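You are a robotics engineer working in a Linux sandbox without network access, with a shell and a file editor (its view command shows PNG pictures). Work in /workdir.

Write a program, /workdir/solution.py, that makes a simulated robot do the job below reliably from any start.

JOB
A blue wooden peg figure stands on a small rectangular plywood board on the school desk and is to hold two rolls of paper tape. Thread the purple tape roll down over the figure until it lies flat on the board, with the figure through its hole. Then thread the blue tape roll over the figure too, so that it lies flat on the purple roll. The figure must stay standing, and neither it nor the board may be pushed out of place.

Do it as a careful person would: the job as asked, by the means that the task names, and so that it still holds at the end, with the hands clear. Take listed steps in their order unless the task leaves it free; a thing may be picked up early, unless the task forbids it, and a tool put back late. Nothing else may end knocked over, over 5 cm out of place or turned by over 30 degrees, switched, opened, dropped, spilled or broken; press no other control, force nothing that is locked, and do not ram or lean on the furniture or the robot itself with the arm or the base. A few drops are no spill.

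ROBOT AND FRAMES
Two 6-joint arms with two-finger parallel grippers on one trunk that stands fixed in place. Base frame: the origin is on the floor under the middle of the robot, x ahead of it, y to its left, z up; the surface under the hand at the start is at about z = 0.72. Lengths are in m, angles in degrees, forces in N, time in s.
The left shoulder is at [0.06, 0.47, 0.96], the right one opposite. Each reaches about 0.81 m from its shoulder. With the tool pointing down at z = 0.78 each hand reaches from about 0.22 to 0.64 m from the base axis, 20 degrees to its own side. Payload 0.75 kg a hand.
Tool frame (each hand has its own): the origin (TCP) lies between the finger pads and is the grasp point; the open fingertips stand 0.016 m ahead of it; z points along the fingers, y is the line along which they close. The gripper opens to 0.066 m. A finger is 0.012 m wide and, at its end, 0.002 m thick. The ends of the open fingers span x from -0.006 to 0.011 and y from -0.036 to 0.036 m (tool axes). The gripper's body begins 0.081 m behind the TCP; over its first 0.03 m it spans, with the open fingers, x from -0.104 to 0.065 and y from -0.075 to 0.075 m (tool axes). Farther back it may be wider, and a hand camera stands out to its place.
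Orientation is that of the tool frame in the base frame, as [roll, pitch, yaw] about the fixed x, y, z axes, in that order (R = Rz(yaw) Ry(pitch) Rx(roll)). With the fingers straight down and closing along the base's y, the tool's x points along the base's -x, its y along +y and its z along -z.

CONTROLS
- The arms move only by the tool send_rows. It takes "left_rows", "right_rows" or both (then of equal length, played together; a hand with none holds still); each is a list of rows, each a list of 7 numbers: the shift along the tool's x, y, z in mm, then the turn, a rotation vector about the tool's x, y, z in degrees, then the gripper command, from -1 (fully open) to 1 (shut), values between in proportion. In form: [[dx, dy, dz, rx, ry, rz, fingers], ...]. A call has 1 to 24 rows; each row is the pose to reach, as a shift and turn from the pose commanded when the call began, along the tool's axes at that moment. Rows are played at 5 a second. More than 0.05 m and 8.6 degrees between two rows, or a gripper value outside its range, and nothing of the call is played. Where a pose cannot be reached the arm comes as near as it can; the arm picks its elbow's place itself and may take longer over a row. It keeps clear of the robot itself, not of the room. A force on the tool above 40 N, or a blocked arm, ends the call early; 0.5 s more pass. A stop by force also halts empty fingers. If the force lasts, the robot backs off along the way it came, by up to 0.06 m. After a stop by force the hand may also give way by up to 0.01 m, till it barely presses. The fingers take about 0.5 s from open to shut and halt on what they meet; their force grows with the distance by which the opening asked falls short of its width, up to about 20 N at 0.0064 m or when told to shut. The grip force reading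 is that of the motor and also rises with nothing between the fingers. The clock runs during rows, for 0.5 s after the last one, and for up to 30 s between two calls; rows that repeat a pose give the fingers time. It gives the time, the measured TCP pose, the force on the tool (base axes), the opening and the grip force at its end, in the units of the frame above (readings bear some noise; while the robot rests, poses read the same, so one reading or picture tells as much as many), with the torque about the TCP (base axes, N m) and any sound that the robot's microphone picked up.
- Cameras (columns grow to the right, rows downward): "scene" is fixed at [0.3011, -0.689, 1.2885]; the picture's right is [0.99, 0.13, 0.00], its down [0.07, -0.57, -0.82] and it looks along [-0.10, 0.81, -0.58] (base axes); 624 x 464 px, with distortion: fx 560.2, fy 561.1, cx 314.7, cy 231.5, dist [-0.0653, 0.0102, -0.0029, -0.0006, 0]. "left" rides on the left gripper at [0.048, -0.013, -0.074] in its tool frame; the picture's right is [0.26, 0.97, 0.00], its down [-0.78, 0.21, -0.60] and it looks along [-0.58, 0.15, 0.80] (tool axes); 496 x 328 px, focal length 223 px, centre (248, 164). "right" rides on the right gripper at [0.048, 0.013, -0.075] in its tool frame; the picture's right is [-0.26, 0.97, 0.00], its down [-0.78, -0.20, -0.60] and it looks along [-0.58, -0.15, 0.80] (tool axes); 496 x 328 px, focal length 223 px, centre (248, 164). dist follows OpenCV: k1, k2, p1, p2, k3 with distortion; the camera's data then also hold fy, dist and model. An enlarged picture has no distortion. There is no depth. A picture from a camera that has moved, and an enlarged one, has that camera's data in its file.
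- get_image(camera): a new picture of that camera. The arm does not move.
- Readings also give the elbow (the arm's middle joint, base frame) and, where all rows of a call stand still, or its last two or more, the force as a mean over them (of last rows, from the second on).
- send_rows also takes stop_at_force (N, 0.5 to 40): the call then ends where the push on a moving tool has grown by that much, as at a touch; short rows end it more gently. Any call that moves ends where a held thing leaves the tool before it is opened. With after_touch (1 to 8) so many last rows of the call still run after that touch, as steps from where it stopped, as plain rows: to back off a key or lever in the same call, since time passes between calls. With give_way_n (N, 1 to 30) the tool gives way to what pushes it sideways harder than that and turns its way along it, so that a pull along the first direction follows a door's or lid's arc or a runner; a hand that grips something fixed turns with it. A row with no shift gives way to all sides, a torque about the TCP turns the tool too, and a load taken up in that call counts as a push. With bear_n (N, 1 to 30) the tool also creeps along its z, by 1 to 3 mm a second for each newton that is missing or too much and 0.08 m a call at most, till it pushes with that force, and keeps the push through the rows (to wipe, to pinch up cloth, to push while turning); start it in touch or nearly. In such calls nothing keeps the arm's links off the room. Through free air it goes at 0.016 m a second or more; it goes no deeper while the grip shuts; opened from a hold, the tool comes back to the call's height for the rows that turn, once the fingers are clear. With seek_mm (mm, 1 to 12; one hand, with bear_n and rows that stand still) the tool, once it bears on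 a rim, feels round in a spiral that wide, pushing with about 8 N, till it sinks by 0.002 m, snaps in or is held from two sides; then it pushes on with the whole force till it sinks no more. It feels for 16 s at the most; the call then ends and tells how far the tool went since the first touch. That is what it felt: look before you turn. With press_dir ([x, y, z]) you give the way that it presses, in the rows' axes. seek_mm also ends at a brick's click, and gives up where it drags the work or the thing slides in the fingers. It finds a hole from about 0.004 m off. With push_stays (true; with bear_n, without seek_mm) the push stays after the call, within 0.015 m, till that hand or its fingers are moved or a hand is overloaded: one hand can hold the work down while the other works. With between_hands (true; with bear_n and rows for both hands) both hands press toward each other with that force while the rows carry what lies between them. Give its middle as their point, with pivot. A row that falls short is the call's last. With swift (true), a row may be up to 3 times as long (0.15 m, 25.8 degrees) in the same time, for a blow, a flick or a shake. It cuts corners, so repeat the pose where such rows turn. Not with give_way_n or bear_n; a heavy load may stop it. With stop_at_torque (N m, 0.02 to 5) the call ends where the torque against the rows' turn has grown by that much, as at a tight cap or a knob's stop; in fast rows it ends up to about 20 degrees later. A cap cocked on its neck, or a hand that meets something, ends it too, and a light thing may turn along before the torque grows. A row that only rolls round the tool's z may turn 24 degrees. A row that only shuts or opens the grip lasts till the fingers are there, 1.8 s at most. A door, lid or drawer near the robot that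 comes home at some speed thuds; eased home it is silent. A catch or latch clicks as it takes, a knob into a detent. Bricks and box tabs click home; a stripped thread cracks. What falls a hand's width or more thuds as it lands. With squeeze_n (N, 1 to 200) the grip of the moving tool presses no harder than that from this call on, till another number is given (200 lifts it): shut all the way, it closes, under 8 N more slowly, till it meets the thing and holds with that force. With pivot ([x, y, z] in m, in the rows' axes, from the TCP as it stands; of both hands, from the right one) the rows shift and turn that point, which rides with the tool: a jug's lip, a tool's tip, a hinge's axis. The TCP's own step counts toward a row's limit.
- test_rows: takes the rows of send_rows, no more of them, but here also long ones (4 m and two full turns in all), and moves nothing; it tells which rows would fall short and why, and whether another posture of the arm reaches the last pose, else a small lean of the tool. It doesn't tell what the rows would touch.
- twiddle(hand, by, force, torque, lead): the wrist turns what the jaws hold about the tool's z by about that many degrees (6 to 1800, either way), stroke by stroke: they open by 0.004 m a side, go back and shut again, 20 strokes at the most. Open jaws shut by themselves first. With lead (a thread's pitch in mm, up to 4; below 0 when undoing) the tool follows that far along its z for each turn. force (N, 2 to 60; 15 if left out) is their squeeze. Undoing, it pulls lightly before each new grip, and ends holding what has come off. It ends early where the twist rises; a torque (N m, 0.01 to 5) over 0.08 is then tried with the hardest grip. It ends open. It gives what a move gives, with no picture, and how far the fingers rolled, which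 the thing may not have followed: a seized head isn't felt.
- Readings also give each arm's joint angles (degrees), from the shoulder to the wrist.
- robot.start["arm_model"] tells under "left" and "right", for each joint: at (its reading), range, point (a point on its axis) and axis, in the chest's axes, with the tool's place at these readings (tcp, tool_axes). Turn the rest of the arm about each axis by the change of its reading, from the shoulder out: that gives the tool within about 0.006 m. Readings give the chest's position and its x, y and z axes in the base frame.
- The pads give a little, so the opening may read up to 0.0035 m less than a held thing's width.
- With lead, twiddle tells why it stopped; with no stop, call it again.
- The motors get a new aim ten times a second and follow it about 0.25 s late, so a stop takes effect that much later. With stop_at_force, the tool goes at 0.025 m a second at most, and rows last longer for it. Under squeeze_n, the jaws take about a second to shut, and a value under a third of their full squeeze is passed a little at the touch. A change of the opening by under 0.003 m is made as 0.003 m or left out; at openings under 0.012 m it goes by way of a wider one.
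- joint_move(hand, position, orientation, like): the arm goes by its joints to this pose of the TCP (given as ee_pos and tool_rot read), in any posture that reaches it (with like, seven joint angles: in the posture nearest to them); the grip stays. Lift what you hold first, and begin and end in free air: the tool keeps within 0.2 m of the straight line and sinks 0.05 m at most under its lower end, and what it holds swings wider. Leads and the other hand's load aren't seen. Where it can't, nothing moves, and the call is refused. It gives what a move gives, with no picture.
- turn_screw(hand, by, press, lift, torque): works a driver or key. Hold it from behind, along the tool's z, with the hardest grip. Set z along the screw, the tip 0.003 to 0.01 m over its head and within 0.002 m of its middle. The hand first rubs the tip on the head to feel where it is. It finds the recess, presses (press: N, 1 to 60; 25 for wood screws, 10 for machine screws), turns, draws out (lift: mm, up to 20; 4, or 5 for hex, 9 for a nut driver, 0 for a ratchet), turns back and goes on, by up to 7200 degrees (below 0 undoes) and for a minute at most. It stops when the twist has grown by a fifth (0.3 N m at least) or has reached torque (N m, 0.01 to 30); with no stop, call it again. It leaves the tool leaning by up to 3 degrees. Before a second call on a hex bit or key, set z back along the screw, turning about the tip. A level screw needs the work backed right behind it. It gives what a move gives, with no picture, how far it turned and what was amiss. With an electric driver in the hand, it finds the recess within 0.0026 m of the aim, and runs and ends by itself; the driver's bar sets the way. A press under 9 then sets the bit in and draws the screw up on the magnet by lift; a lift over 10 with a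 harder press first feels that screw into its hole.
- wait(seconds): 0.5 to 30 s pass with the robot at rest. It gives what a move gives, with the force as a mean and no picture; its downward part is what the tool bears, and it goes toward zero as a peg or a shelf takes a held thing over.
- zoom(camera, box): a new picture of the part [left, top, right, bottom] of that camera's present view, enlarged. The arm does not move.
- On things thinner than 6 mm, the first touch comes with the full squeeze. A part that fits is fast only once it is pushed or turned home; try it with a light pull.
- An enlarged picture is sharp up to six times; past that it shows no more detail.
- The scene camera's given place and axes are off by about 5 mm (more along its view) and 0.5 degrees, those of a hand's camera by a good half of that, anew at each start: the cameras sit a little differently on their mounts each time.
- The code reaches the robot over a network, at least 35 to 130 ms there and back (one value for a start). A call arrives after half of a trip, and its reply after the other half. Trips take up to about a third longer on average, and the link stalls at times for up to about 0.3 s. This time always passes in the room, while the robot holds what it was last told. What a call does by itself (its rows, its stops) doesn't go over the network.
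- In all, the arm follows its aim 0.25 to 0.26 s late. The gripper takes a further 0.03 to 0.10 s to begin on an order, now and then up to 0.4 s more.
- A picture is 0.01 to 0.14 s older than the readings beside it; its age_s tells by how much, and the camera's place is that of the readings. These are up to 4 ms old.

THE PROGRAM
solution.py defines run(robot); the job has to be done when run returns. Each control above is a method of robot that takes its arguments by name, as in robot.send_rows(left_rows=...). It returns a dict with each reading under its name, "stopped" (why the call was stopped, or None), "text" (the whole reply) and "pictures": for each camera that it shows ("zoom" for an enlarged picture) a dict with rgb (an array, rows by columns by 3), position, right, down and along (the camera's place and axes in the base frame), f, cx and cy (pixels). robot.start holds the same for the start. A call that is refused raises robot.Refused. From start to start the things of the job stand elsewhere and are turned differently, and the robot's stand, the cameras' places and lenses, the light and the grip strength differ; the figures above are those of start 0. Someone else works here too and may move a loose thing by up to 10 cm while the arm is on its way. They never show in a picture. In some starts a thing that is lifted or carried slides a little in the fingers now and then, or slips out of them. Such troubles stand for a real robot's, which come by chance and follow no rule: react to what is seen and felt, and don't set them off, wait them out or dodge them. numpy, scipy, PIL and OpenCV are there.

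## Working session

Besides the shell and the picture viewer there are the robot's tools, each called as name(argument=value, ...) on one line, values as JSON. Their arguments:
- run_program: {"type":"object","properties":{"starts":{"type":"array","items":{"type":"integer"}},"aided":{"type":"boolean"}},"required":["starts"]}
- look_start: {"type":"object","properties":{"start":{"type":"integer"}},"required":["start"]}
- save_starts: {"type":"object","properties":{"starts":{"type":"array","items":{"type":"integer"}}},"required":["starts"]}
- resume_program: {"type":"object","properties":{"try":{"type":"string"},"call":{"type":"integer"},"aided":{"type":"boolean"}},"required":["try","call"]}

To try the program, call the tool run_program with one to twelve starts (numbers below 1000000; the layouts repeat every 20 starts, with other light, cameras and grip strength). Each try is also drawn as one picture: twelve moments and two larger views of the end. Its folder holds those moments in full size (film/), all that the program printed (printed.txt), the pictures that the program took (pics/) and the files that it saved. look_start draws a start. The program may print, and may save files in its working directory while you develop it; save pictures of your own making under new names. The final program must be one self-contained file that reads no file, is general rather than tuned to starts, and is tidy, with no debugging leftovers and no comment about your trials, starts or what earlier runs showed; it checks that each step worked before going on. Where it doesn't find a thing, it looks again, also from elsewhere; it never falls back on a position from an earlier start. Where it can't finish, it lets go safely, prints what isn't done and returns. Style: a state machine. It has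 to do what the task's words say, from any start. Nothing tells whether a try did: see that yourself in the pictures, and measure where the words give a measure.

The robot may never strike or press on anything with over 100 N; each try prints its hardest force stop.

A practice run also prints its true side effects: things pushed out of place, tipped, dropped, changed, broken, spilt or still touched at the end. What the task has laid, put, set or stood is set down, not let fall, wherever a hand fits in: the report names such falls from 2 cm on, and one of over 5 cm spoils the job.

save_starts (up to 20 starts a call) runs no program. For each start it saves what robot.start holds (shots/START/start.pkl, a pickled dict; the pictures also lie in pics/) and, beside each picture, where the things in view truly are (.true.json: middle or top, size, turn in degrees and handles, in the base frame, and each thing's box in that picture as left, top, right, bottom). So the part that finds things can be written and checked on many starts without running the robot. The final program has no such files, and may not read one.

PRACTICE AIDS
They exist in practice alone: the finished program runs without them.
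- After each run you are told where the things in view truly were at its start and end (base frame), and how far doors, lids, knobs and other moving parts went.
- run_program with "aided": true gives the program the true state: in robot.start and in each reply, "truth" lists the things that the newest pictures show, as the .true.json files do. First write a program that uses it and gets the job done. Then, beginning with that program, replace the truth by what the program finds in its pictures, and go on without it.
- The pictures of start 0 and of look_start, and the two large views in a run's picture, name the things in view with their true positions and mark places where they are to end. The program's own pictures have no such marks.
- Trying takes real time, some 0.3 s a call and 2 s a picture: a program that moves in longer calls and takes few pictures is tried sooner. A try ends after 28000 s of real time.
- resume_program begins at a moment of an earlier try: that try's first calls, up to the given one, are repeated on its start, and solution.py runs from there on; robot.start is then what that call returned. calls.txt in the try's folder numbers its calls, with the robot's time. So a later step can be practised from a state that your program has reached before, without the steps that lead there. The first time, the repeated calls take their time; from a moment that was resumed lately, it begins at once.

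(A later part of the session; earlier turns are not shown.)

```bash
cd /workdir; cat dev/build.sh; cat dev/p1.py
```

```text
cd /workdir
if [ "$1" = final ]; then cat dev/p1.py dev/p2.py dev/p3.py | grep -v '# DEV$' > solution.py
else cat dev/p1.py dev/p2.py dev/p3.py dev/log.py $@ > solution.py; fi
python -c "import ast;ast.parse(open('solution.py').read())"; wc -l solution.py
"""Threads the purple and then the blue tape roll over the standing peg figure.

The scene camera finds the things roughly. Whatever needs millimetres is measured in the hand
camera, by fitting the outlines of the roll, the figure and the board, because the arms' own
readings are several millimetres and degrees off. The job itself is the state machine in Job.
"""
from collections import Counter, namedtuple
from enum import Enum

import cv2
import numpy as np
from scipy.spatial.transform import Rotation

# The things, in metres.
DESK_Z = 0.72
BOARD_LENGTH, BOARD_WIDTH, BOARD_THICKNESS = 0.14, 0.08, 0.008
BOARD_Z = DESK_Z + BOARD_THICKNESS
ROLL_RADIUS, HOLE_RADIUS, ROLL_HEIGHT = 0.0239, 0.0157, 0.015
BODY_PROFILE = np.array([(0.0, 0.0108), (0.021, 0.0127), (0.037, 0.0088), (0.041, 0.005)])  # height, radius
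HEAD_HEIGHT, HEAD_RADIUS = 0.050, 0.0102
FIGURE_HEIGHT = HEAD_HEIGHT + HEAD_RADIUS
TRAVEL_Z = DESK_Z + 0.125  # a TCP this high keeps the fingers and a held roll above everything

# The fingers: how far they reach beyond the TCP, and the open tips' outlines as the hand camera
# sees them (tool x and y in millimetres, at that reach).
FINGER_REACH = 0.016
FAR_FINGER = [(5.4, 48.9), (9.1, 33.1), (-1.0, 33.1), (-17.5, 44.2)]
NEAR_FINGER = [(5.0, 45.0), (9.1, 33.1), (-1.0, 33.1), (-16.6, 38.6)]

UP = np.array([0.0, 0.0, 1.0])


# ----------------------------------------------------------------------------------- geometry

class Pose(namedtuple("Pose", "point frame")):
    """The TCP, a roll's middle, the figure's foot or the middle of the board's top, with its axes."""

    @property
    def axis(self):
        return self.frame[:, 2]

    def inside(self, other):
        """This pose in the other one's frame."""
        return Pose(other.frame.T @ (self.point - other.point), other.frame.T @ self.frame)

    def carried_by(self, other):
        """The reverse of inside."""
        return Pose(other.point + other.frame @ self.point, other.frame @ self.frame)

    def shifted(self, by):
        return Pose(self.point + by, self.frame)


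def upright(point):
    return Pose(np.array(point, float), np.eye(3))


def unit(v):
    return v / np.maximum(np.linalg.norm(v, axis=-1, keepdims=True), 1e-12)


def turn(vector):
    return Rotation.from_rotvec(vector).as_matrix()


def turn_vector(matrix):
    return Rotation.from_matrix(matrix).as_rotvec()


def turn_between(a, b):
    """The smallest rotation that takes direction a to direction b."""
    normal = np.cross(a, b)
    return turn(unit(normal) * np.arctan2(np.linalg.norm(normal), a @ b))


def degrees_between(a, b):
    return float(np.degrees(np.arccos(np.clip(a @ b, -1, 1))))


def between(start, end, shares, metres, degrees):
    """Poses on the straight way to the end, about so many metres and degrees apart."""
    way, swing = end.point - start.point, turn_vector(end.frame @ start.frame.T)
    count = int(np.ceil(max(1, np.linalg.norm(way) / metres, np.degrees(np.linalg.norm(swing)) / degrees)))
    return [Pose(start.point + share * way, turn(share * swing) @ start.frame) for share in shares(count)]


def circle(centre, axis, radius, count=72):
    frame = turn_between(UP, axis)
    angles = np.linspace(0, 2 * np.pi, count, endpoint=False)[:, None]
    return centre + radius * (np.cos(angles) * frame[:, 0] + np.sin(angles) * frame[:, 1])


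def in_work_area(point):
    return 0.15 < point[0] < 0.8 and abs(point[1]) < 0.55


def along_and_across(pose, points):
    """The points' height along the pose's axis and their distance from it."""
    offset = points - pose.point
    along = offset @ pose.axis
    return along, np.linalg.norm(offset - along[..., None] * pose.axis, axis=-1)


# ------------------------------------------------------------------------------------- vision

class View:
    """A picture with its camera."""

    def __init__(self, picture, shift=0.0):
        self.rgb = np.asarray(picture["rgb"], np.uint8)
        self.smooth = cv2.GaussianBlur(self.rgb.astype(np.float32), (0, 0), 0.8)
        self.size = np.array(self.rgb.shape[1::-1])
        self.origin = np.array(picture["position"], float) + shift
        self.axes = Rotation.from_matrix([picture[k] for k in ("right", "down", "along")]).as_matrix()
        self.focal = np.array([picture["f"], picture.get("fy", picture["f"])], float)
        self.centre = np.array([picture["cx"], picture["cy"]], float) - 0.5
        self.dist = np.array(picture.get("dist", np.zeros(5)), float)

    def project(self, points):
        local = (points - self.origin) @ self.axes.T
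        x, y = np.moveaxis(local[..., :2] / np.maximum(local[..., 2:], 1e-3), -1, 0)
        k1, k2, p1, p2, k3 = self.dist
        r2 = np.minimum(x * x + y * y, 2.0)
        gain = 1 + r2 * (k1 + r2 * (k2 + r2 * k3))
        bent = np.stack([x * gain + 2 * p1 * x * y + p2 * (r2 + 2 * x * x),
                         y * gain + 2 * p2 * x * y + p1 * (r2 + 2 * y * y)], -1)
        return bent * self.focal + self.centre

    def on_level(self, pixel, z):
        """Where the pixel's ray meets the level plane at height z, or None."""
        bent = ((np.asarray(pixel, float) - self.centre) / self.focal).reshape(1, 1, 2)
        ray = unit(np.append(cv2.undistortPoints(bent, np.eye(3), self.dist), 1.0) @ self.axes)
        if ray[2] > -0.1 or self.origin[2] <= z:
            return None
        return self.origin + ray * (z - self.origin[2]) / ray[2]

    def pixels_per_metre(self, point):
        return self.focal[0] / max((point - self.origin) @ self.axes[2], 0.02)

    def shows(self, points, margin=0):
        pixels = self.project(points)
        return np.all((pixels >= margin) & (pixels <= self.size - 1 - margin), axis=-1)

    def sample(self, pixels):
        pixels = pixels.astype(np.float32)
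        return cv2.remap(self.smooth, pixels[..., 0], pixels[..., 1], cv2.INTER_LINEAR,
                         borderMode=cv2.BORDER_REPLICATE)

    def hull_mask(self, points):
        mask = np.zeros(self.rgb.shape[:2], np.uint8)
        pixels = np.clip(self.project(points), -4000, 4000)
        cv2.fillConvexPoly(mask, cv2.convexHull(np.round(pixels * 16).astype(np.int32)), 1, shift=4)
        return mask > 0

    def within(self, points, solid, margin=0.0):
        """Which of the points appear inside the outline of a convex solid, by margin pixels."""
        hull = cv2.convexHull(self.project(solid).astype(np.float32))
        return np.array([cv2.pointPolygonTest(hull, tuple(p), True) > margin for p in self.project(points)])

    def circle_normals(self, points):
        pixels = self.project(points)
        normals = unit(np.roll(pixels, 1, 0) - np.roll(pixels, -1, 0))[:, ::-1] * (1, -1)
        return normals * np.sign(np.sum(normals * (pixels - pixels.mean(0))))


def has_colour(rgb, colour):
    red, green, blue = rgb[..., 0], rgb[..., 1], rgb[..., 2]
    if colour == "purple":
        return (blue - green > 0.33 * blue + 8) & (red - green > 0.3 * (blue - green)) & (red < 1.1 * blue)
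    if colour == "blue":
        return (blue - red > 0.4 * blue + 14) & (green > red - 0.05 * blue) & (green < 0.8 * blue)
    if colour == "wood":
        return (red > 50) & (red > 1.2 * blue) & (red > green)
    return (green > 70) & (green > 0.95 * blue) & (green > 0.7 * red)  # pale plywood


# Points on a thing's edges, their normals in the picture (pointing away from the colour), the
# colour beside them, and which of them can be sought from afar as the place where that colour ends.
Outline = namedtuple("Outline", "points normals colour border")


def hull_outline(view, points, colour, count=90):
    """Evenly spaced points on the outline of a convex solid."""
    pixels = view.project(points)
    order = cv2.convexHull(pixels.astype(np.float32), returnPoints=False)[:, 0]
    order = np.append(order, order[0])
    steps = np.diff(pixels[order], axis=0)
    length = np.append(0, np.cumsum(np.linalg.norm(steps, axis=1)))
    spots = (np.arange(count) + 0.5) * length[-1] / count
    spaced = np.stack([np.interp(spots, length, points[order, k]) for k in range(3)], 1)
    tangents = unit(steps[np.clip(np.searchsorted(length, spots) - 1, 0, len(steps) - 1)])
    return Outline(spaced, tangents[:, ::-1] * (1, -1), colour, np.ones(count, bool))


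class Roll:
    """The shape of a tape roll."""

    def __init__(self, colour):
        self.colour = colour

    def guesses(self, view, pixel):
        point = view.on_level(pixel, DESK_Z + ROLL_HEIGHT / 2)
        return [] if point is None else [upright(point)]

    def contains(self, pose, points, margin):
        along, across = along_and_across(pose, points)
        return ((abs(along) < ROLL_HEIGHT / 2 + margin) & (across < ROLL_RADIUS + margin)
                & (across > HOLE_RADIUS - margin))

    def rims(self, view, pose, radius):
        """The rim that faces the camera, and the other one."""
        half = pose.axis * np.copysign(ROLL_HEIGHT / 2, (view.origin - pose.point) @ pose.axis)
        return circle(pose.point + half, pose.axis, radius), circle(pose.point - half, pose.axis, radius)

    def mask(self, view, pose):
        near, far = self.rims(view, pose, HOLE_RADIUS)
        hole = view.hull_mask(near) & view.hull_mask(far)
        return view.hull_mask(np.vstack(self.rims(view, pose, ROLL_RADIUS))) & ~hole

    coloured_mask = mask

    def outlines(self, view, pose):
        outer = self.rims(view, pose, ROLL_RADIUS)
        near, far = self.rims(view, pose, HOLE_RADIUS)
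        crease = np.sum(unit(outer[0] - outer[0].mean(0)) * unit(view.origin - outer[0]), 1) > 0.25
        through = view.within(far, near)
        return [hull_outline(view, np.vstack(outer), self.colour),
                Outline(outer[0][crease], view.circle_normals(outer[0])[crease], self.colour, ~crease[crease]),
                Outline(near, -view.circle_normals(near), self.colour, view.within(near, far)),
                Outline(far[through], -view.circle_normals(far)[through], self.colour, through[through])]


class Figure:
    """The shape of the peg figure: a blue body of revolution under a wooden ball."""
    colour = "blue"

    def guesses(self, view, pixel):
        point = view.on_level(pixel, BOARD_Z + 0.02)
        return [] if point is None else [upright(point - 0.02 * UP)]

    def contains(self, pose, points, margin):
        along, across = along_and_across(pose, points)
        body = (along > 0) & (along < BODY_PROFILE[-1, 0]) & (across < np.interp(along, *BODY_PROFILE.T) + margin)
        return body | (np.hypot(along - HEAD_HEIGHT, across) < HEAD_RADIUS + margin)

    def body(self, pose):
        return np.vstack([circle(pose.point + height * pose.axis, pose.axis, radius)
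                          for height, radius in BODY_PROFILE])

    def head(self, view, pose):
        centre = pose.point + HEAD_HEIGHT * pose.axis
        sight = view.origin - centre
        ratio = min(HEAD_RADIUS / np.linalg.norm(sight), 0.9)
        return circle(centre + sight * ratio ** 2, unit(sight), HEAD_RADIUS * np.sqrt(1 - ratio ** 2))

    def mask(self, view, pose):
        return view.hull_mask(self.body(pose)) | view.hull_mask(self.head(view, pose))

    def coloured_mask(self, view, pose):
        return view.hull_mask(self.body(pose)) & ~view.hull_mask(self.head(view, pose))

    def outlines(self, view, pose):
        body, head = self.body(pose), self.head(view, pose)
        normals, collar = view.circle_normals(head), view.within(head, body, 2)
        return [hull_outline(view, body, self.colour),
                Outline(head[collar], -normals[collar], self.colour, collar[collar]),
                Outline(head[~collar], normals[~collar], "wood", collar[~collar])]


class Board:
    """The shape of the board's top."""
    colour = "plywood"

    def contains(self, pose, points, margin):
        return np.zeros(points.shape[:-1], bool)

    def corners(self, pose):
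        signs = np.array([(1, 1, 0), (-1, 1, 0), (-1, -1, 0), (1, -1, 0)])
        return pose.point + signs * (BOARD_LENGTH / 2, BOARD_WIDTH / 2, 0) @ pose.frame.T

    def outlines(self, view, pose):
        corners, outlines = self.corners(pose), []
        for start, end in zip(corners, np.roll(corners, -1, 0)):
            count = int(np.linalg.norm(end - start) / 0.002)
            points = start + np.linspace(0.03, 0.97, count)[:, None] * (end - start)
            if np.cross(end - start, pose.axis) @ (view.origin - start) > 0:  # this side shows, down to the desk
                points = points - BOARD_THICKNESS * pose.axis
            normals = unit(np.gradient(view.project(points), axis=0))[:, ::-1] * (-1, 1)
            outlines.append(Outline(points, normals, self.colour, np.ones(count, bool)))
        return outlines


PURPLE, BLUE, FIGURE, BOARD = Roll("purple"), Roll("blue"), Figure(), Board()


def hidden(view, points, shape, pose, margin):
    """Which of the points the shape, grown by the margin, hides from the camera."""
    ways = np.arange(0.0, 0.16, 0.001)[:, None, None] * unit(view.origin - points)
    return shape.contains(pose, points + ways, margin).any(0)


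def edge_offsets(view, pixels, normals, colour, border, reach, coarse):
    """How far along each normal the edge lies in the picture, in pixels; NaN where none is seen."""
    pad = 4
    steps = np.arange(-reach - pad, reach + pad + 1, dtype=float)
    line = pixels[:, None] + steps[None, :, None] * normals[:, None]
    sideways = (normals[:, ::-1] * (1, -1))[:, None]
    profile = np.mean([view.sample(line + k * sideways) for k in (-1, 0, 1)], axis=0)
    own = has_colour(profile, colour)
    places, rows = steps[pad:-pad], np.arange(len(pixels))

    def shifted(values, by):
        return values[:, pad + by:len(steps) - pad + by]

    if coarse and colour != "plywood":
        ends = shifted(own, -2) & shifted(own, 0) & ~shifted(own, 1) & ~shifted(own, 3) & border[:, None]
        best = np.where(ends, abs(places), np.inf).argmin(1)
        return np.where(ends[rows, best], places[best] + 0.5, np.nan)
    change = np.gradient(profile, axis=1)
    slope = np.linalg.norm(change, axis=2)
    before, at, after = (shifted(slope, by) for by in (-1, 0, 1))
    peak = (at >= before) & (at >= after) & (at > 2.5) & (shifted(own, -2) | shifted(own, -4))
    if colour == "plywood":  # paler than the desk and its own sides, which are not as dark as a finger
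        peak &= (shifted(change[..., 1], 0) < 0) & (shifted(profile[..., 0], 4) > 0.35 * shifted(profile[..., 0], -4))
    score = np.where(peak, np.sqrt(at) * np.exp(-(places / reach) ** 2), 0)
    best = score.argmax(1)
    offsets = places + 0.5 * (after - before) / np.maximum(2 * at - before - after, 1e-6)
    return np.where(score[rows, best] > 0, offsets[rows, best], np.nan)


# support: the share of the visible outline that lies on edges; count: how many points that is.
Fit = namedtuple("Fit", "pose support count")


def fit_shape(view, shape, guess, others=(), spread=0.02, tilt=6.0, search=0.008):
    """Fits the shape's outlines to the picture's edges, beginning at and leaning on a guess.

    others are (shape, pose) pairs that may hide it. spread (m) and tilt (degrees) tell how far the
    guess may be off along and about its own axes, and search (m) how far to look for edges.
    """
    scale = view.pixels_per_metre(guess.point)
    noise = max(0.5, 0.00015 * scale)
    prior = np.zeros((6, 6))
    prior[:3, :3] = (guess.frame / np.square(spread)) @ guess.frame.T
    prior[3:, 3:] = (guess.frame / np.square(np.radians(tilt))) @ guess.frame.T
    wide = int(search * scale)
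    stages = [(reach, True) for reach in (wide, wide, wide // 2) if reach > 3] + [(4, False), (3, False)]
    pose = guess
    for reach, coarse in stages:
        rows, offsets = [], []
        for outline in shape.outlines(view, pose):
            usable = view.shows(outline.points, 4) & ~hidden(view, outline.points, shape, pose, -0.0007)
            for other, place in others:
                usable &= ~hidden(view, outline.points, other, place, 0.001)
            if usable.any():
                points, normals = outline.points[usable], outline.normals[usable]
                pixels = view.project(points)
                shift = np.stack([np.sum((view.project(points + step) - pixels) * normals, 1)
                                  for step in np.eye(3) * 1e-5], 1) / 1e-5
                rows.append(np.hstack([shift, np.cross(points - pose.point, shift)]))
                offsets.append(edge_offsets(view, pixels, normals, outline.colour, outline.border[usable],
                                            reach, coarse))
        visible = sum(map(len, offsets))
        if visible < 10:
            return Fit(guess, 0.0, 0)
        rows, offsets = np.vstack(rows), np.concatenate(offsets)
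        rows, offsets = rows[np.isfinite(offsets)], offsets[np.isfinite(offsets)]
        drift = np.append(guess.point - pose.point, turn_vector(guess.frame @ pose.frame.T))
        step = np.zeros(6)
        for width in np.geomspace(reach, max(2 * noise, reach / 5), 5):
            # Neighbouring edge points share their errors, so each counts for a ninth.
            weights = 1 / (1 + ((offsets - rows @ step) / width) ** 2) ** 2 / (3 * noise) ** 2
            step = np.linalg.solve(rows.T @ (rows * weights[:, None]) + prior,
                                   rows.T @ (weights * offsets) + prior @ drift)
        pose = Pose(pose.point + step[:3], turn(step[3:]) @ pose.frame)
    count = int(np.sum(abs(offsets - rows @ step) < 2 * noise))
    return Fit(pose, count / visible, count)


def overlap(view, shape, pose, others=()):
    """Intersection over union of the shape's coloured part and that colour close around it."""
    drawn = shape.coloured_mask(view, pose)
    width = 2 * int(np.clip(0.004 * view.pixels_per_metre(pose.point), 2, 20)) + 1
    region = cv2.dilate(drawn.astype(np.uint8), np.ones((width, width), np.uint8)) > 0
    for other, place in others:
        region &= ~other.mask(view, place)
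    seen = has_colour(view.smooth, shape.colour)
    return np.sum(drawn & seen & region) / max(np.sum((drawn | seen) & region), 30)


def blobs(view, colour, others=()):
    """Pixels to seek a thing of this colour at: the middles of its patches on the desk, and their ends."""
    mask = has_colour(view.smooth, colour)
    for other, place in others:
        mask &= cv2.dilate(other.mask(view, place).astype(np.uint8), np.ones((5, 5), np.uint8)) == 0
    count, labels, stats, middles = cv2.connectedComponentsWithStats(mask.astype(np.uint8))
    for label in range(1, count):
        point = view.on_level(middles[label], DESK_Z + ROLL_HEIGHT)
        if point is None or not in_work_area(point):
            continue
        if 1.5e-4 < stats[label, cv2.CC_STAT_AREA] / view.pixels_per_metre(point) ** 2 < 8e-3:
            spreads, ways = np.linalg.eigh(np.cov(np.argwhere(labels == label)[:, ::-1].T))
            yield from middles[label] + np.outer([0, -1, 1], np.sqrt(spreads[1]) * ways[:, 1])


def find(view, shape, others=()):
    """Seeks the shape all over the picture. Returns its pose, or None."""
    best, best_score = None, 0.3
    for pixel in blobs(view, shape.colour, others):
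        for guess in shape.guesses(view, pixel):
            for search in (0.015, 0.004):
                fit = fit_shape(view, shape, guess, others, spread=(0.02, 0.02, 0.004), tilt=3, search=search)
                guess = guess._replace(point=np.append(fit.pose.point[:2], guess.point[2]))
            score = fit.support * overlap(view, shape, fit.pose, others)
            if score > best_score:
                best, best_score = fit.pose, score
    return best


def follow(view, shape, guess, others=(), tilt=6.0):
    """Measures a thing that is near the guess. Returns its pose, or None if it isn't there."""
    for search in (0.012, 0.003):
        fit = fit_shape(view, shape, guess, others, tilt=tilt, search=search)
        guess = fit.pose
    return fit.pose if fit.support > 0.6 and overlap(view, shape, fit.pose, others) > 0.55 else None


def clutter(view, points, desk):
    """The share of the points that don't look like bare desk, whose colour is taken around desk."""
    def tints(places):
        colours = view.sample(view.project(places)[None])[0] + 4
        return np.log(colours[:, :2] / colours[:, 1:]), view.shows(places) & (colours.max(1) > 45)

    around, seen = tints(np.vstack([circle(desk, UP, radius) for radius in (0.04, 0.06, 0.08)]))
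    bare = np.median(around[seen], axis=0) if seen.any() else 0
    own, seen = tints(points)
    return np.mean(np.where(seen, np.clip(np.linalg.norm(own - bare, axis=1) / 0.06 - 0.7, 0, 1), 0.2))


def fingertip_shift(view, tool, side):
    """How far the hand camera truly sits from its given place (tool axes), from the open fingertips."""
    light = cv2.resize(view.smooth.max(2), None, fx=2, fy=2, interpolation=cv2.INTER_CUBIC)
    half, slack = 44, 48
    rows, offsets = [], []
    for sign in (-1, 1):
        wedge = np.array(NEAR_FINGER if (sign > 0) == (side == "right") else FAR_FINGER) * (0.001, 0.001 * sign)
        points = tool.point + np.column_stack([wedge, np.full(4, FINGER_REACH)]) @ tool.frame.T
        tip = points[1:3].mean(0)
        middle = np.round(2 * view.project(tip) + 0.5).astype(int)
        drawn = np.zeros((2 * half + 1,) * 2, np.uint8)
        corners = 2 * view.project(points) + 0.5 - middle + half
        cv2.fillPoly(drawn, [np.round(corners * 16).astype(np.int32)], 1, shift=4)
        band = cv2.morphologyEx(drawn, cv2.MORPH_GRADIENT, np.ones((11, 11), np.uint8))
        band &= cv2.circle(np.zeros_like(drawn), (half, half), half, 1, -1)
        left, top = middle - half - slack
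        window = light[top:top + 2 * (half + slack) + 1, left:left + 2 * (half + slack) + 1]
        inside, outside = (cv2.matchTemplate(window, (part / part.sum()).astype(np.float32), cv2.TM_CCORR)
                           for part in (band & drawn, band & (1 - drawn)))
        column, row = cv2.minMaxLoc(outside - inside)[3]
        if inside[row, column] > 0.55 * outside[row, column]:
            return None
        offsets.append((np.array([column, row]) - slack) / 2)
        rows.append(np.stack([view.project(tip - step) - view.project(tip)
                              for step in tool.frame.T * 1e-4], 1) / 1e-4)
    rows, offsets = np.vstack(rows), np.concatenate(offsets)
    shift = np.linalg.lstsq(rows, offsets, rcond=None)[0]
    return shift if np.abs(rows @ shift - offsets).max() < 2.5 else None



class Stand:
    """The board, the figure and the rolls on it: one shape, followed from picture to picture."""

    def __init__(self):
        self.parts = {BOARD: upright((0, 0, 0)), FIGURE: upright((0, 0, 0))}
        self.rolls = []
        self.pose = None

    def add(self, roll):
        self.parts[roll] = upright(self.parts[FIGURE].point + (self.top + ROLL_HEIGHT / 2) * UP)
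        self.rolls.append(roll)

    def remove(self, roll):
        del self.parts[roll]
        self.rolls.remove(roll)

    @property
    def top(self):
        """The height above the board at which the next roll comes to lie."""
        return len(self.rolls) * ROLL_HEIGHT

    def place(self, shape):
        return self.parts[shape].carried_by(self.pose)

    def things(self, but=None):
        return [(shape, self.place(shape)) for shape in [FIGURE, *self.rolls] if shape is not but]

    def contains(self, pose, points, margin):
        return np.any([shape.contains(part.carried_by(pose), points, margin)
                       for shape, part in self.parts.items()], axis=0)

    def outlines(self, view, pose):
        return [outline for shape, part in self.parts.items()
                for outline in shape.outlines(view, part.carried_by(pose))]

    def locate(self, view, others=()):
        """Seeks the stand all over the picture. Tells whether the figure stands there."""
        guesses = [self.pose] if self.pose else []
        anchor = self.rolls[-1] if self.rolls else FIGURE
        seen = find(view, anchor, others)
        if seen:
            foot = seen.point - self.parts[anchor].point[2] * UP
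            yaws = [self.pose.frame] if self.pose else []
            guesses += [Pose(foot, frame) for frame in yaws + [turn(np.radians(a) * UP) for a in range(0, 180, 15)]]
        if not guesses:
            return False
        self.pose = max((fit_shape(view, self, guess, others, spread=0.012, tilt=(4, 4, 12), search=0.012)
                         for guess in guesses), key=lambda fit: fit.count).pose
        self.follow(view, others, slack=4)
        return self.follow(view, others, slack=2) and self.shows(view, FIGURE, others)

    def follow(self, view, others=(), slack=1):
        """Measures the stand anew near its last pose. Tells whether it is still there."""
        whole = fit_shape(view, self, self.pose, others, spread=0.0012 * slack, tilt=0.4 * slack, search=0.003)
        if whole.support < 0.4:
            return False
        self.pose = whole.pose
        for shape in [*self.rolls, FIGURE]:
            fit = fit_shape(view, shape, self.place(shape), [*others, *self.things(but=shape)],
                            spread=(0.0007 * slack, 0.0007 * slack, 0.0002), tilt=0.1, search=0.003)
            if fit.support > 0.55 and fit.count > 30:
                self.parts[shape].point[:2] = fit.pose.inside(self.pose).point[:2]
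        return True

    def shows(self, view, shape, others=()):
        """Whether the picture shows this part in its place, standing or lying flat."""
        others = [*others, *self.things(but=shape)]
        fit = fit_shape(view, shape, self.place(shape), others, spread=0.003, tilt=3, search=0.002)
        pose = fit.pose.inside(self.place(shape))
        print("   shows", shape.colour, shape is FIGURE, round(fit.support, 2), fit.count, round(overlap(view, shape, fit.pose, others), 2), pose.point * 1000, round(degrees_between(pose.axis, UP), 1))  # DEV
        return (fit.support > 0.45 and overlap(view, shape, fit.pose, others) > 0.4
                and np.linalg.norm(pose.point) < 0.005 and degrees_between(pose.axis, UP) < 6)
```

```bash
cd /workdir; cat dev/p2.py; cat dev/log.py
```

```text
# --------------------------------------------------------------------------------------- arms

HAND_LENGTH = 0.2      # from the wrist to the TCP
EASY_STRETCH = 0.55    # from the shoulder to the wrist; a straighter arm takes its own friction for a force
FULL_STRETCH = 0.568
LEANS = np.radians(np.arange(10, 39, 2))  # the hand leans outwards to reach farther
OPEN, SHUT = -1.0, 1.0
CLOSE_UP = [83, 0, 413, 218]  # the part of the hand camera's picture that shows the work


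class Dropped(Exception):
    """The roll has left the fingers."""


class Blocked(Exception):
    """The arm doesn't get where it is sent."""


def level_direction(heading):
    return np.array([np.cos(heading), np.sin(heading), 0.0])


def tool_axes(heading, lean):
    """Fingers down, leaning towards the heading, and closing level across it."""
    ahead = level_direction(heading)
    along, across = np.sin(lean) * ahead - np.cos(lean) * UP, np.cross(UP, ahead)
    return np.column_stack([np.cross(across, along), across, along])


class Arm:
    """One arm with its camera. Moves lead each joint by the angle that its friction makes it trail."""
    JOINTS = [0, 1, 3, 4, 5, 6]
    TRAIL = np.radians([0.15, 1.1, 0.3, 0.14, 0.16, 0.14])
    STILL = np.radians([0.04, 0.05, 0.1, 0.15, 0.1, 0.2])  # a joint stays put for less than this

    def __init__(self, robot, side):
        self.robot, self.side = robot, side
        model, chest = robot.start["arm_model"][side], np.array(robot.start["chest position"])
        self.zero = np.radians(model["at"])[self.JOINTS]
        self.pivots = np.array(model["point"])[self.JOINTS] + chest
        self.hinges = unit(np.array(model["axis"])[self.JOINTS])
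        self.shoulder = self.pivots[1]
        self.read(robot.start)
        self.home = self.command = self.tool
        self.bias = np.zeros(6)
        self.trail = self.TRAIL.copy()
        self.doubt = np.array([np.diag([1.0, 0.02])] * 6)
        self.grip = OPEN
        self.held = None  # the held roll's pose in the tool frame
        self.camera_shifts = []

    def read(self, reply):
        self.tool = Pose(np.array(reply[f"{self.side}_ee_pos"]),
                         Rotation.from_euler("xyz", reply[f"{self.side}_tool_rot"], degrees=True).as_matrix())
        self.angles = np.radians(reply[f"{self.side}_joint angles"])[self.JOINTS]
        self.gap = reply[f"{self.side}_finger_gap"]

    def look(self, close_up=False):
        """A picture of the hand camera, whose place is corrected by where it sees the open fingertips."""
        if close_up:
            picture = self.robot.zoom(camera=self.side, box=CLOSE_UP)["pictures"]["zoom"]
        else:
            picture = self.robot.get_image(camera=self.side)["pictures"][self.side]
            shift = fingertip_shift(View(picture), self.tool, self.side) if self.gap > 0.065 else None
            if shift is not None and self.tool.point[2] > DESK_Z + 0.04:
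                self.camera_shifts.append(shift)
        return View(picture, self.tool.frame @ np.median(self.camera_shifts or [np.zeros(3)], axis=0))

    def heading(self, point):
        return np.arctan2(point[1] - self.shoulder[1], point[0] - self.shoulder[0])

    def distance(self, point):
        return np.linalg.norm((point - self.shoulder)[:2])

    def stretch(self, point, axes):
        return self.distance(point - HAND_LENGTH * axes[:, 2])

    def lean_for(self, point, swing=0.0):
        """The least lean with which the point is in easy reach, the hand swung that far aside; or None."""
        return next((lean for lean in LEANS
                     if self.stretch(point, tool_axes(self.heading(point) + swing, lean)) <= EASY_STRETCH), None)

    def forward(self, angles):
        """The tool's pose at these joint angles, and its Jacobian."""
        rotation, shift, lines = np.eye(3), np.zeros(3), []
        for hinge, pivot, angle in zip(self.hinges, self.pivots, angles - self.zero):
            lines.append((rotation @ hinge, rotation @ pivot + shift))
            bend = turn(hinge * angle)
            shift, rotation = shift + rotation @ (pivot - bend @ pivot), rotation @ bend
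        pose = self.home.carried_by(Pose(shift, rotation))
        hinges, pivots = np.array(lines).transpose(1, 0, 2)
        return pose, np.hstack([np.cross(hinges, pose.point - pivots), hinges]).T

    def inverse(self, pose, angles):
        weight = np.array([1, 1, 1, 0.1, 0.1, 0.1])
        for _ in range(12):
            here, jacobian = self.forward(angles)
            error = np.append(pose.point - here.point, turn_vector(pose.frame @ here.frame.T)) * weight
            if np.abs(error).max() < 2e-5:
                break
            jacobian = jacobian * weight[:, None]
            angles = angles + np.clip(np.linalg.solve(jacobian.T @ jacobian + 2e-4 * np.eye(6),
                                                      jacobian.T @ error), -0.2, 0.2)
        return angles

    def play(self, poses):
        """Sends poses as rows, with more in between where they lie far apart. Tells whether all were played."""
        steps = [self.command]
        for pose in poses:
            steps += between(steps[-1], pose, lambda count: np.arange(1, count + 1) / count, 0.045, 8)
        for first in range(1, len(steps), 24):
            part = [step.inside(self.command) for step in steps[first:first + 24]]
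            rows = [[*(1000 * step.point).tolist(), *np.degrees(turn_vector(step.frame)).tolist(), self.grip]
                    for step in part]
            reply = self.robot.send_rows(**{f"{self.side}_rows": rows})
            self.read(reply)
            self.command = self.tool if reply["stopped"] else steps[first + len(rows) - 1]
            if self.held and self.gap < 1.3 * ROLL_RADIUS:
                self.held = None
                raise Dropped
            if reply["stopped"]:
                return False
        return True

    def move(self, goal, pace=0.025, touch=False):
        """Moves the tool along a straight line, by about pace a row. With touch it may meet something."""
        def eased(count):
            return (1 - np.cos(np.pi * np.arange(1, count + 2) / (count + 1))) / 2

        distance = np.linalg.norm(goal.point - self.tool.point)
        path = [self.inverse(self.tool, self.angles)]
        for pose in between(self.tool, goal, eased, pace, 4):
            path.append(self.inverse(pose, path[-1]))
        path = np.array(path)
        moving = np.ptp(path, axis=0) > self.STILL
        senses = np.sign(np.diff(path, axis=0)) * moving
        aims = np.where(moving, path, path[0]) + self.bias + self.trail * np.vstack([0.8 * senses[0], senses])
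        played = self.play([self.forward(aim)[0] for aim in [*aims, aims[-1]]])
        if played and not touch and np.linalg.norm(goal.point - self.tool.point) < 0.02:
            self.learn(aims[-1], senses[-1], distance)

    def learn(self, aim, senses, distance):
        """Updates each joint's bias and trail from where it came to rest (a Kalman filter a joint)."""
        lag = np.clip(aim - self.inverse(self.tool, self.angles), -0.05, 0.05)
        for joint, sense in enumerate(senses):
            self.doubt[joint] += np.diag([0.003 + 0.5 * distance + 8 * distance ** 2, 0.0005 + 0.03 * distance])
            if sense:
                row = np.array([1.0, sense])
                gain = self.doubt[joint] @ row / (row @ self.doubt[joint] @ row + 0.05)
                surprise = lag[joint] - self.bias[joint] - sense * self.trail[joint]
                self.bias[joint] += gain[0] * surprise
                self.trail[joint] = np.clip(self.trail[joint] + gain[1] * surprise,
                                            0.6 * self.TRAIL[joint], 1.6 * self.TRAIL[joint])
                self.doubt[joint] -= np.outer(gain, row @ self.doubt[joint])

    def go(self, goal, pace=0.025):
        """Moves through free air and checks that the tool got there."""
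        for _ in range(3):
            self.move(goal, pace)
            if np.linalg.norm(goal.point - self.tool.point) < 0.012:
                return
        raise Blocked

    def rise(self, z, up=UP):
        if self.tool.point[2] < z - 0.01:
            self.go(self.tool.shifted((z - self.tool.point[2]) * up), pace=0.015)

    def travel(self, goal):
        """Goes to a pose above the things, clear over all of them."""
        self.rise(TRAVEL_Z)
        self.go(goal)

    def park(self):
        point = np.array([0.33, np.copysign(0.4, self.shoulder[1]), DESK_Z + 0.28])
        if np.linalg.norm(point - self.tool.point) > 0.03:
            self.travel(Pose(point, tool_axes(self.heading(point), 0.1)))

    def set_grip(self, grip):
        self.grip, self.held = grip, None
        for _ in range(3):
            self.play([self.command] * 3)
            if (self.gap > 0.063) == (grip == OPEN):
                return


# DEV LOGGING
import pickle, time, traceback
np.set_printoptions(precision=1, suppress=True, linewidth=220, sign=' ', floatmode='fixed')
LOG = []
class Spy:
    def __init__(self, robot):
        self._r = robot; self.start = robot.start; self.Refused = robot.Refused; self.calls = 0; self.truth = robot.start.get('truth'); self.fmax = 0; self.t = 0
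    def __getattr__(self, name):
        def call(**kw):
            r = getattr(self._r, name)(**kw); self.calls += 1
            if r.get('truth') is not None and r.get('pictures'): self.truth = r['truth']
            if r.get('stopped'): print('   STOP call', self.calls, r['stopped'][:200])
            if 'sound' in r and r['sound']: print('   SOUND', r['sound'])
            for s in ('left', 'right'):
                if s + '_rows' in kw: self.F = np.linalg.norm(r[s + '_ft_force']); self.fmax = max(self.fmax, self.F); self.t = r['time']
            for k, p in (r.get('pictures') or {}).items():
                LOG.append(dict(kind='pic', tag='%d %s' % (self.calls, kw['camera']), pic=p, truth=r.get('truth'), call=self.calls))
            return r
        return call
_look = Arm.look
def look(self, close_up=False):
    v = _look(self, close_up); LOG[-1].update(origin=v.origin, tool=tuple(self.tool), held=self.held and tuple(self.held), side=self.side); return v
Arm.look = look
_move = Arm.move
def move(self, goal, pace=0.025, touch=False):
    p0 = self.tool.point; _move(self, goal, pace, touch); H = turn(UP * self.heading(goal.point))
    print('      move', self.robot.calls, self.side[0], H.T @ (goal.point - p0) * 1000, 'err', H.T @ (self.tool.point - goal.point) * 1000, np.degrees(H.T @ turn_vector(self.tool.frame @ goal.frame.T)), 'str %.3f F %.0f gap %.1f' % (self.stretch(goal.point, goal.frame), self.robot.F, self.gap * 1000))
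Arm.move = move
def dev_step(self, offset, room):
    f = self.stand.place(FIGURE); H = turn(UP * self.arm.heading(f.point)); held = self.arm.held
    LOG[-1].update(shapes=[(s.colour, type(s).__name__, tuple(self.stand.place(s))) for s in self.stand.parts] + [(self.roll.colour, 'Roll', tuple(self.carried))])
    off = H.T @ turn_between(f.axis, UP) @ f.frame @ offset; out = ''
    T = LOG[-1].get('truth') or []
    ft = [t for t in T if t['name'] == 'wooden peg figure']; rt = [t for t in T if t['name'] == 'paper tape roll' and np.linalg.norm(np.array(t['centre']) - self.carried.point) < 0.04]
    if ft and rt:
        r = max(rt, key=lambda t: t['centre'][2]); tr = H.T @ (np.array(r['centre']) - ft[0]['centre'] + UP * 0.030)
        out = 'ERR %s true tilt %d fig %s %d' % ((off - tr) * 1000, r['tilt'], ft[0]['centre'], ft[0]['tilt'])
    print('   thread', self.robot.calls, off * 1000, 'room %.1f' % (room * 1000), 'tilt', np.degrees(H.T @ (self.carried.axis - f.axis))[:2], 'hold %.1f' % (1000 * (held.point - TIP) @ held.axis), 'up', np.degrees(f.axis[:2]), 'figoff', self.stand.parts[FIGURE].point[:2] * 1000, out)
Job.dev_step = dev_step
def run(robot):
    spy = Spy(robot); t0 = time.process_time()
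    try:
        job = Job(spy)
        if 'stage' in globals(): stage(job); job = Job2(job, spy) if 'Job2' in globals() else job
        job.run()
    finally:
        print('calls', spy.calls, 'time', spy.t, 'cpu %.0f' % (time.process_time() - t0), 'Fmax %.0f' % spy.fmax)
        pickle.dump(LOG, open('log.pkl', 'wb'))
```

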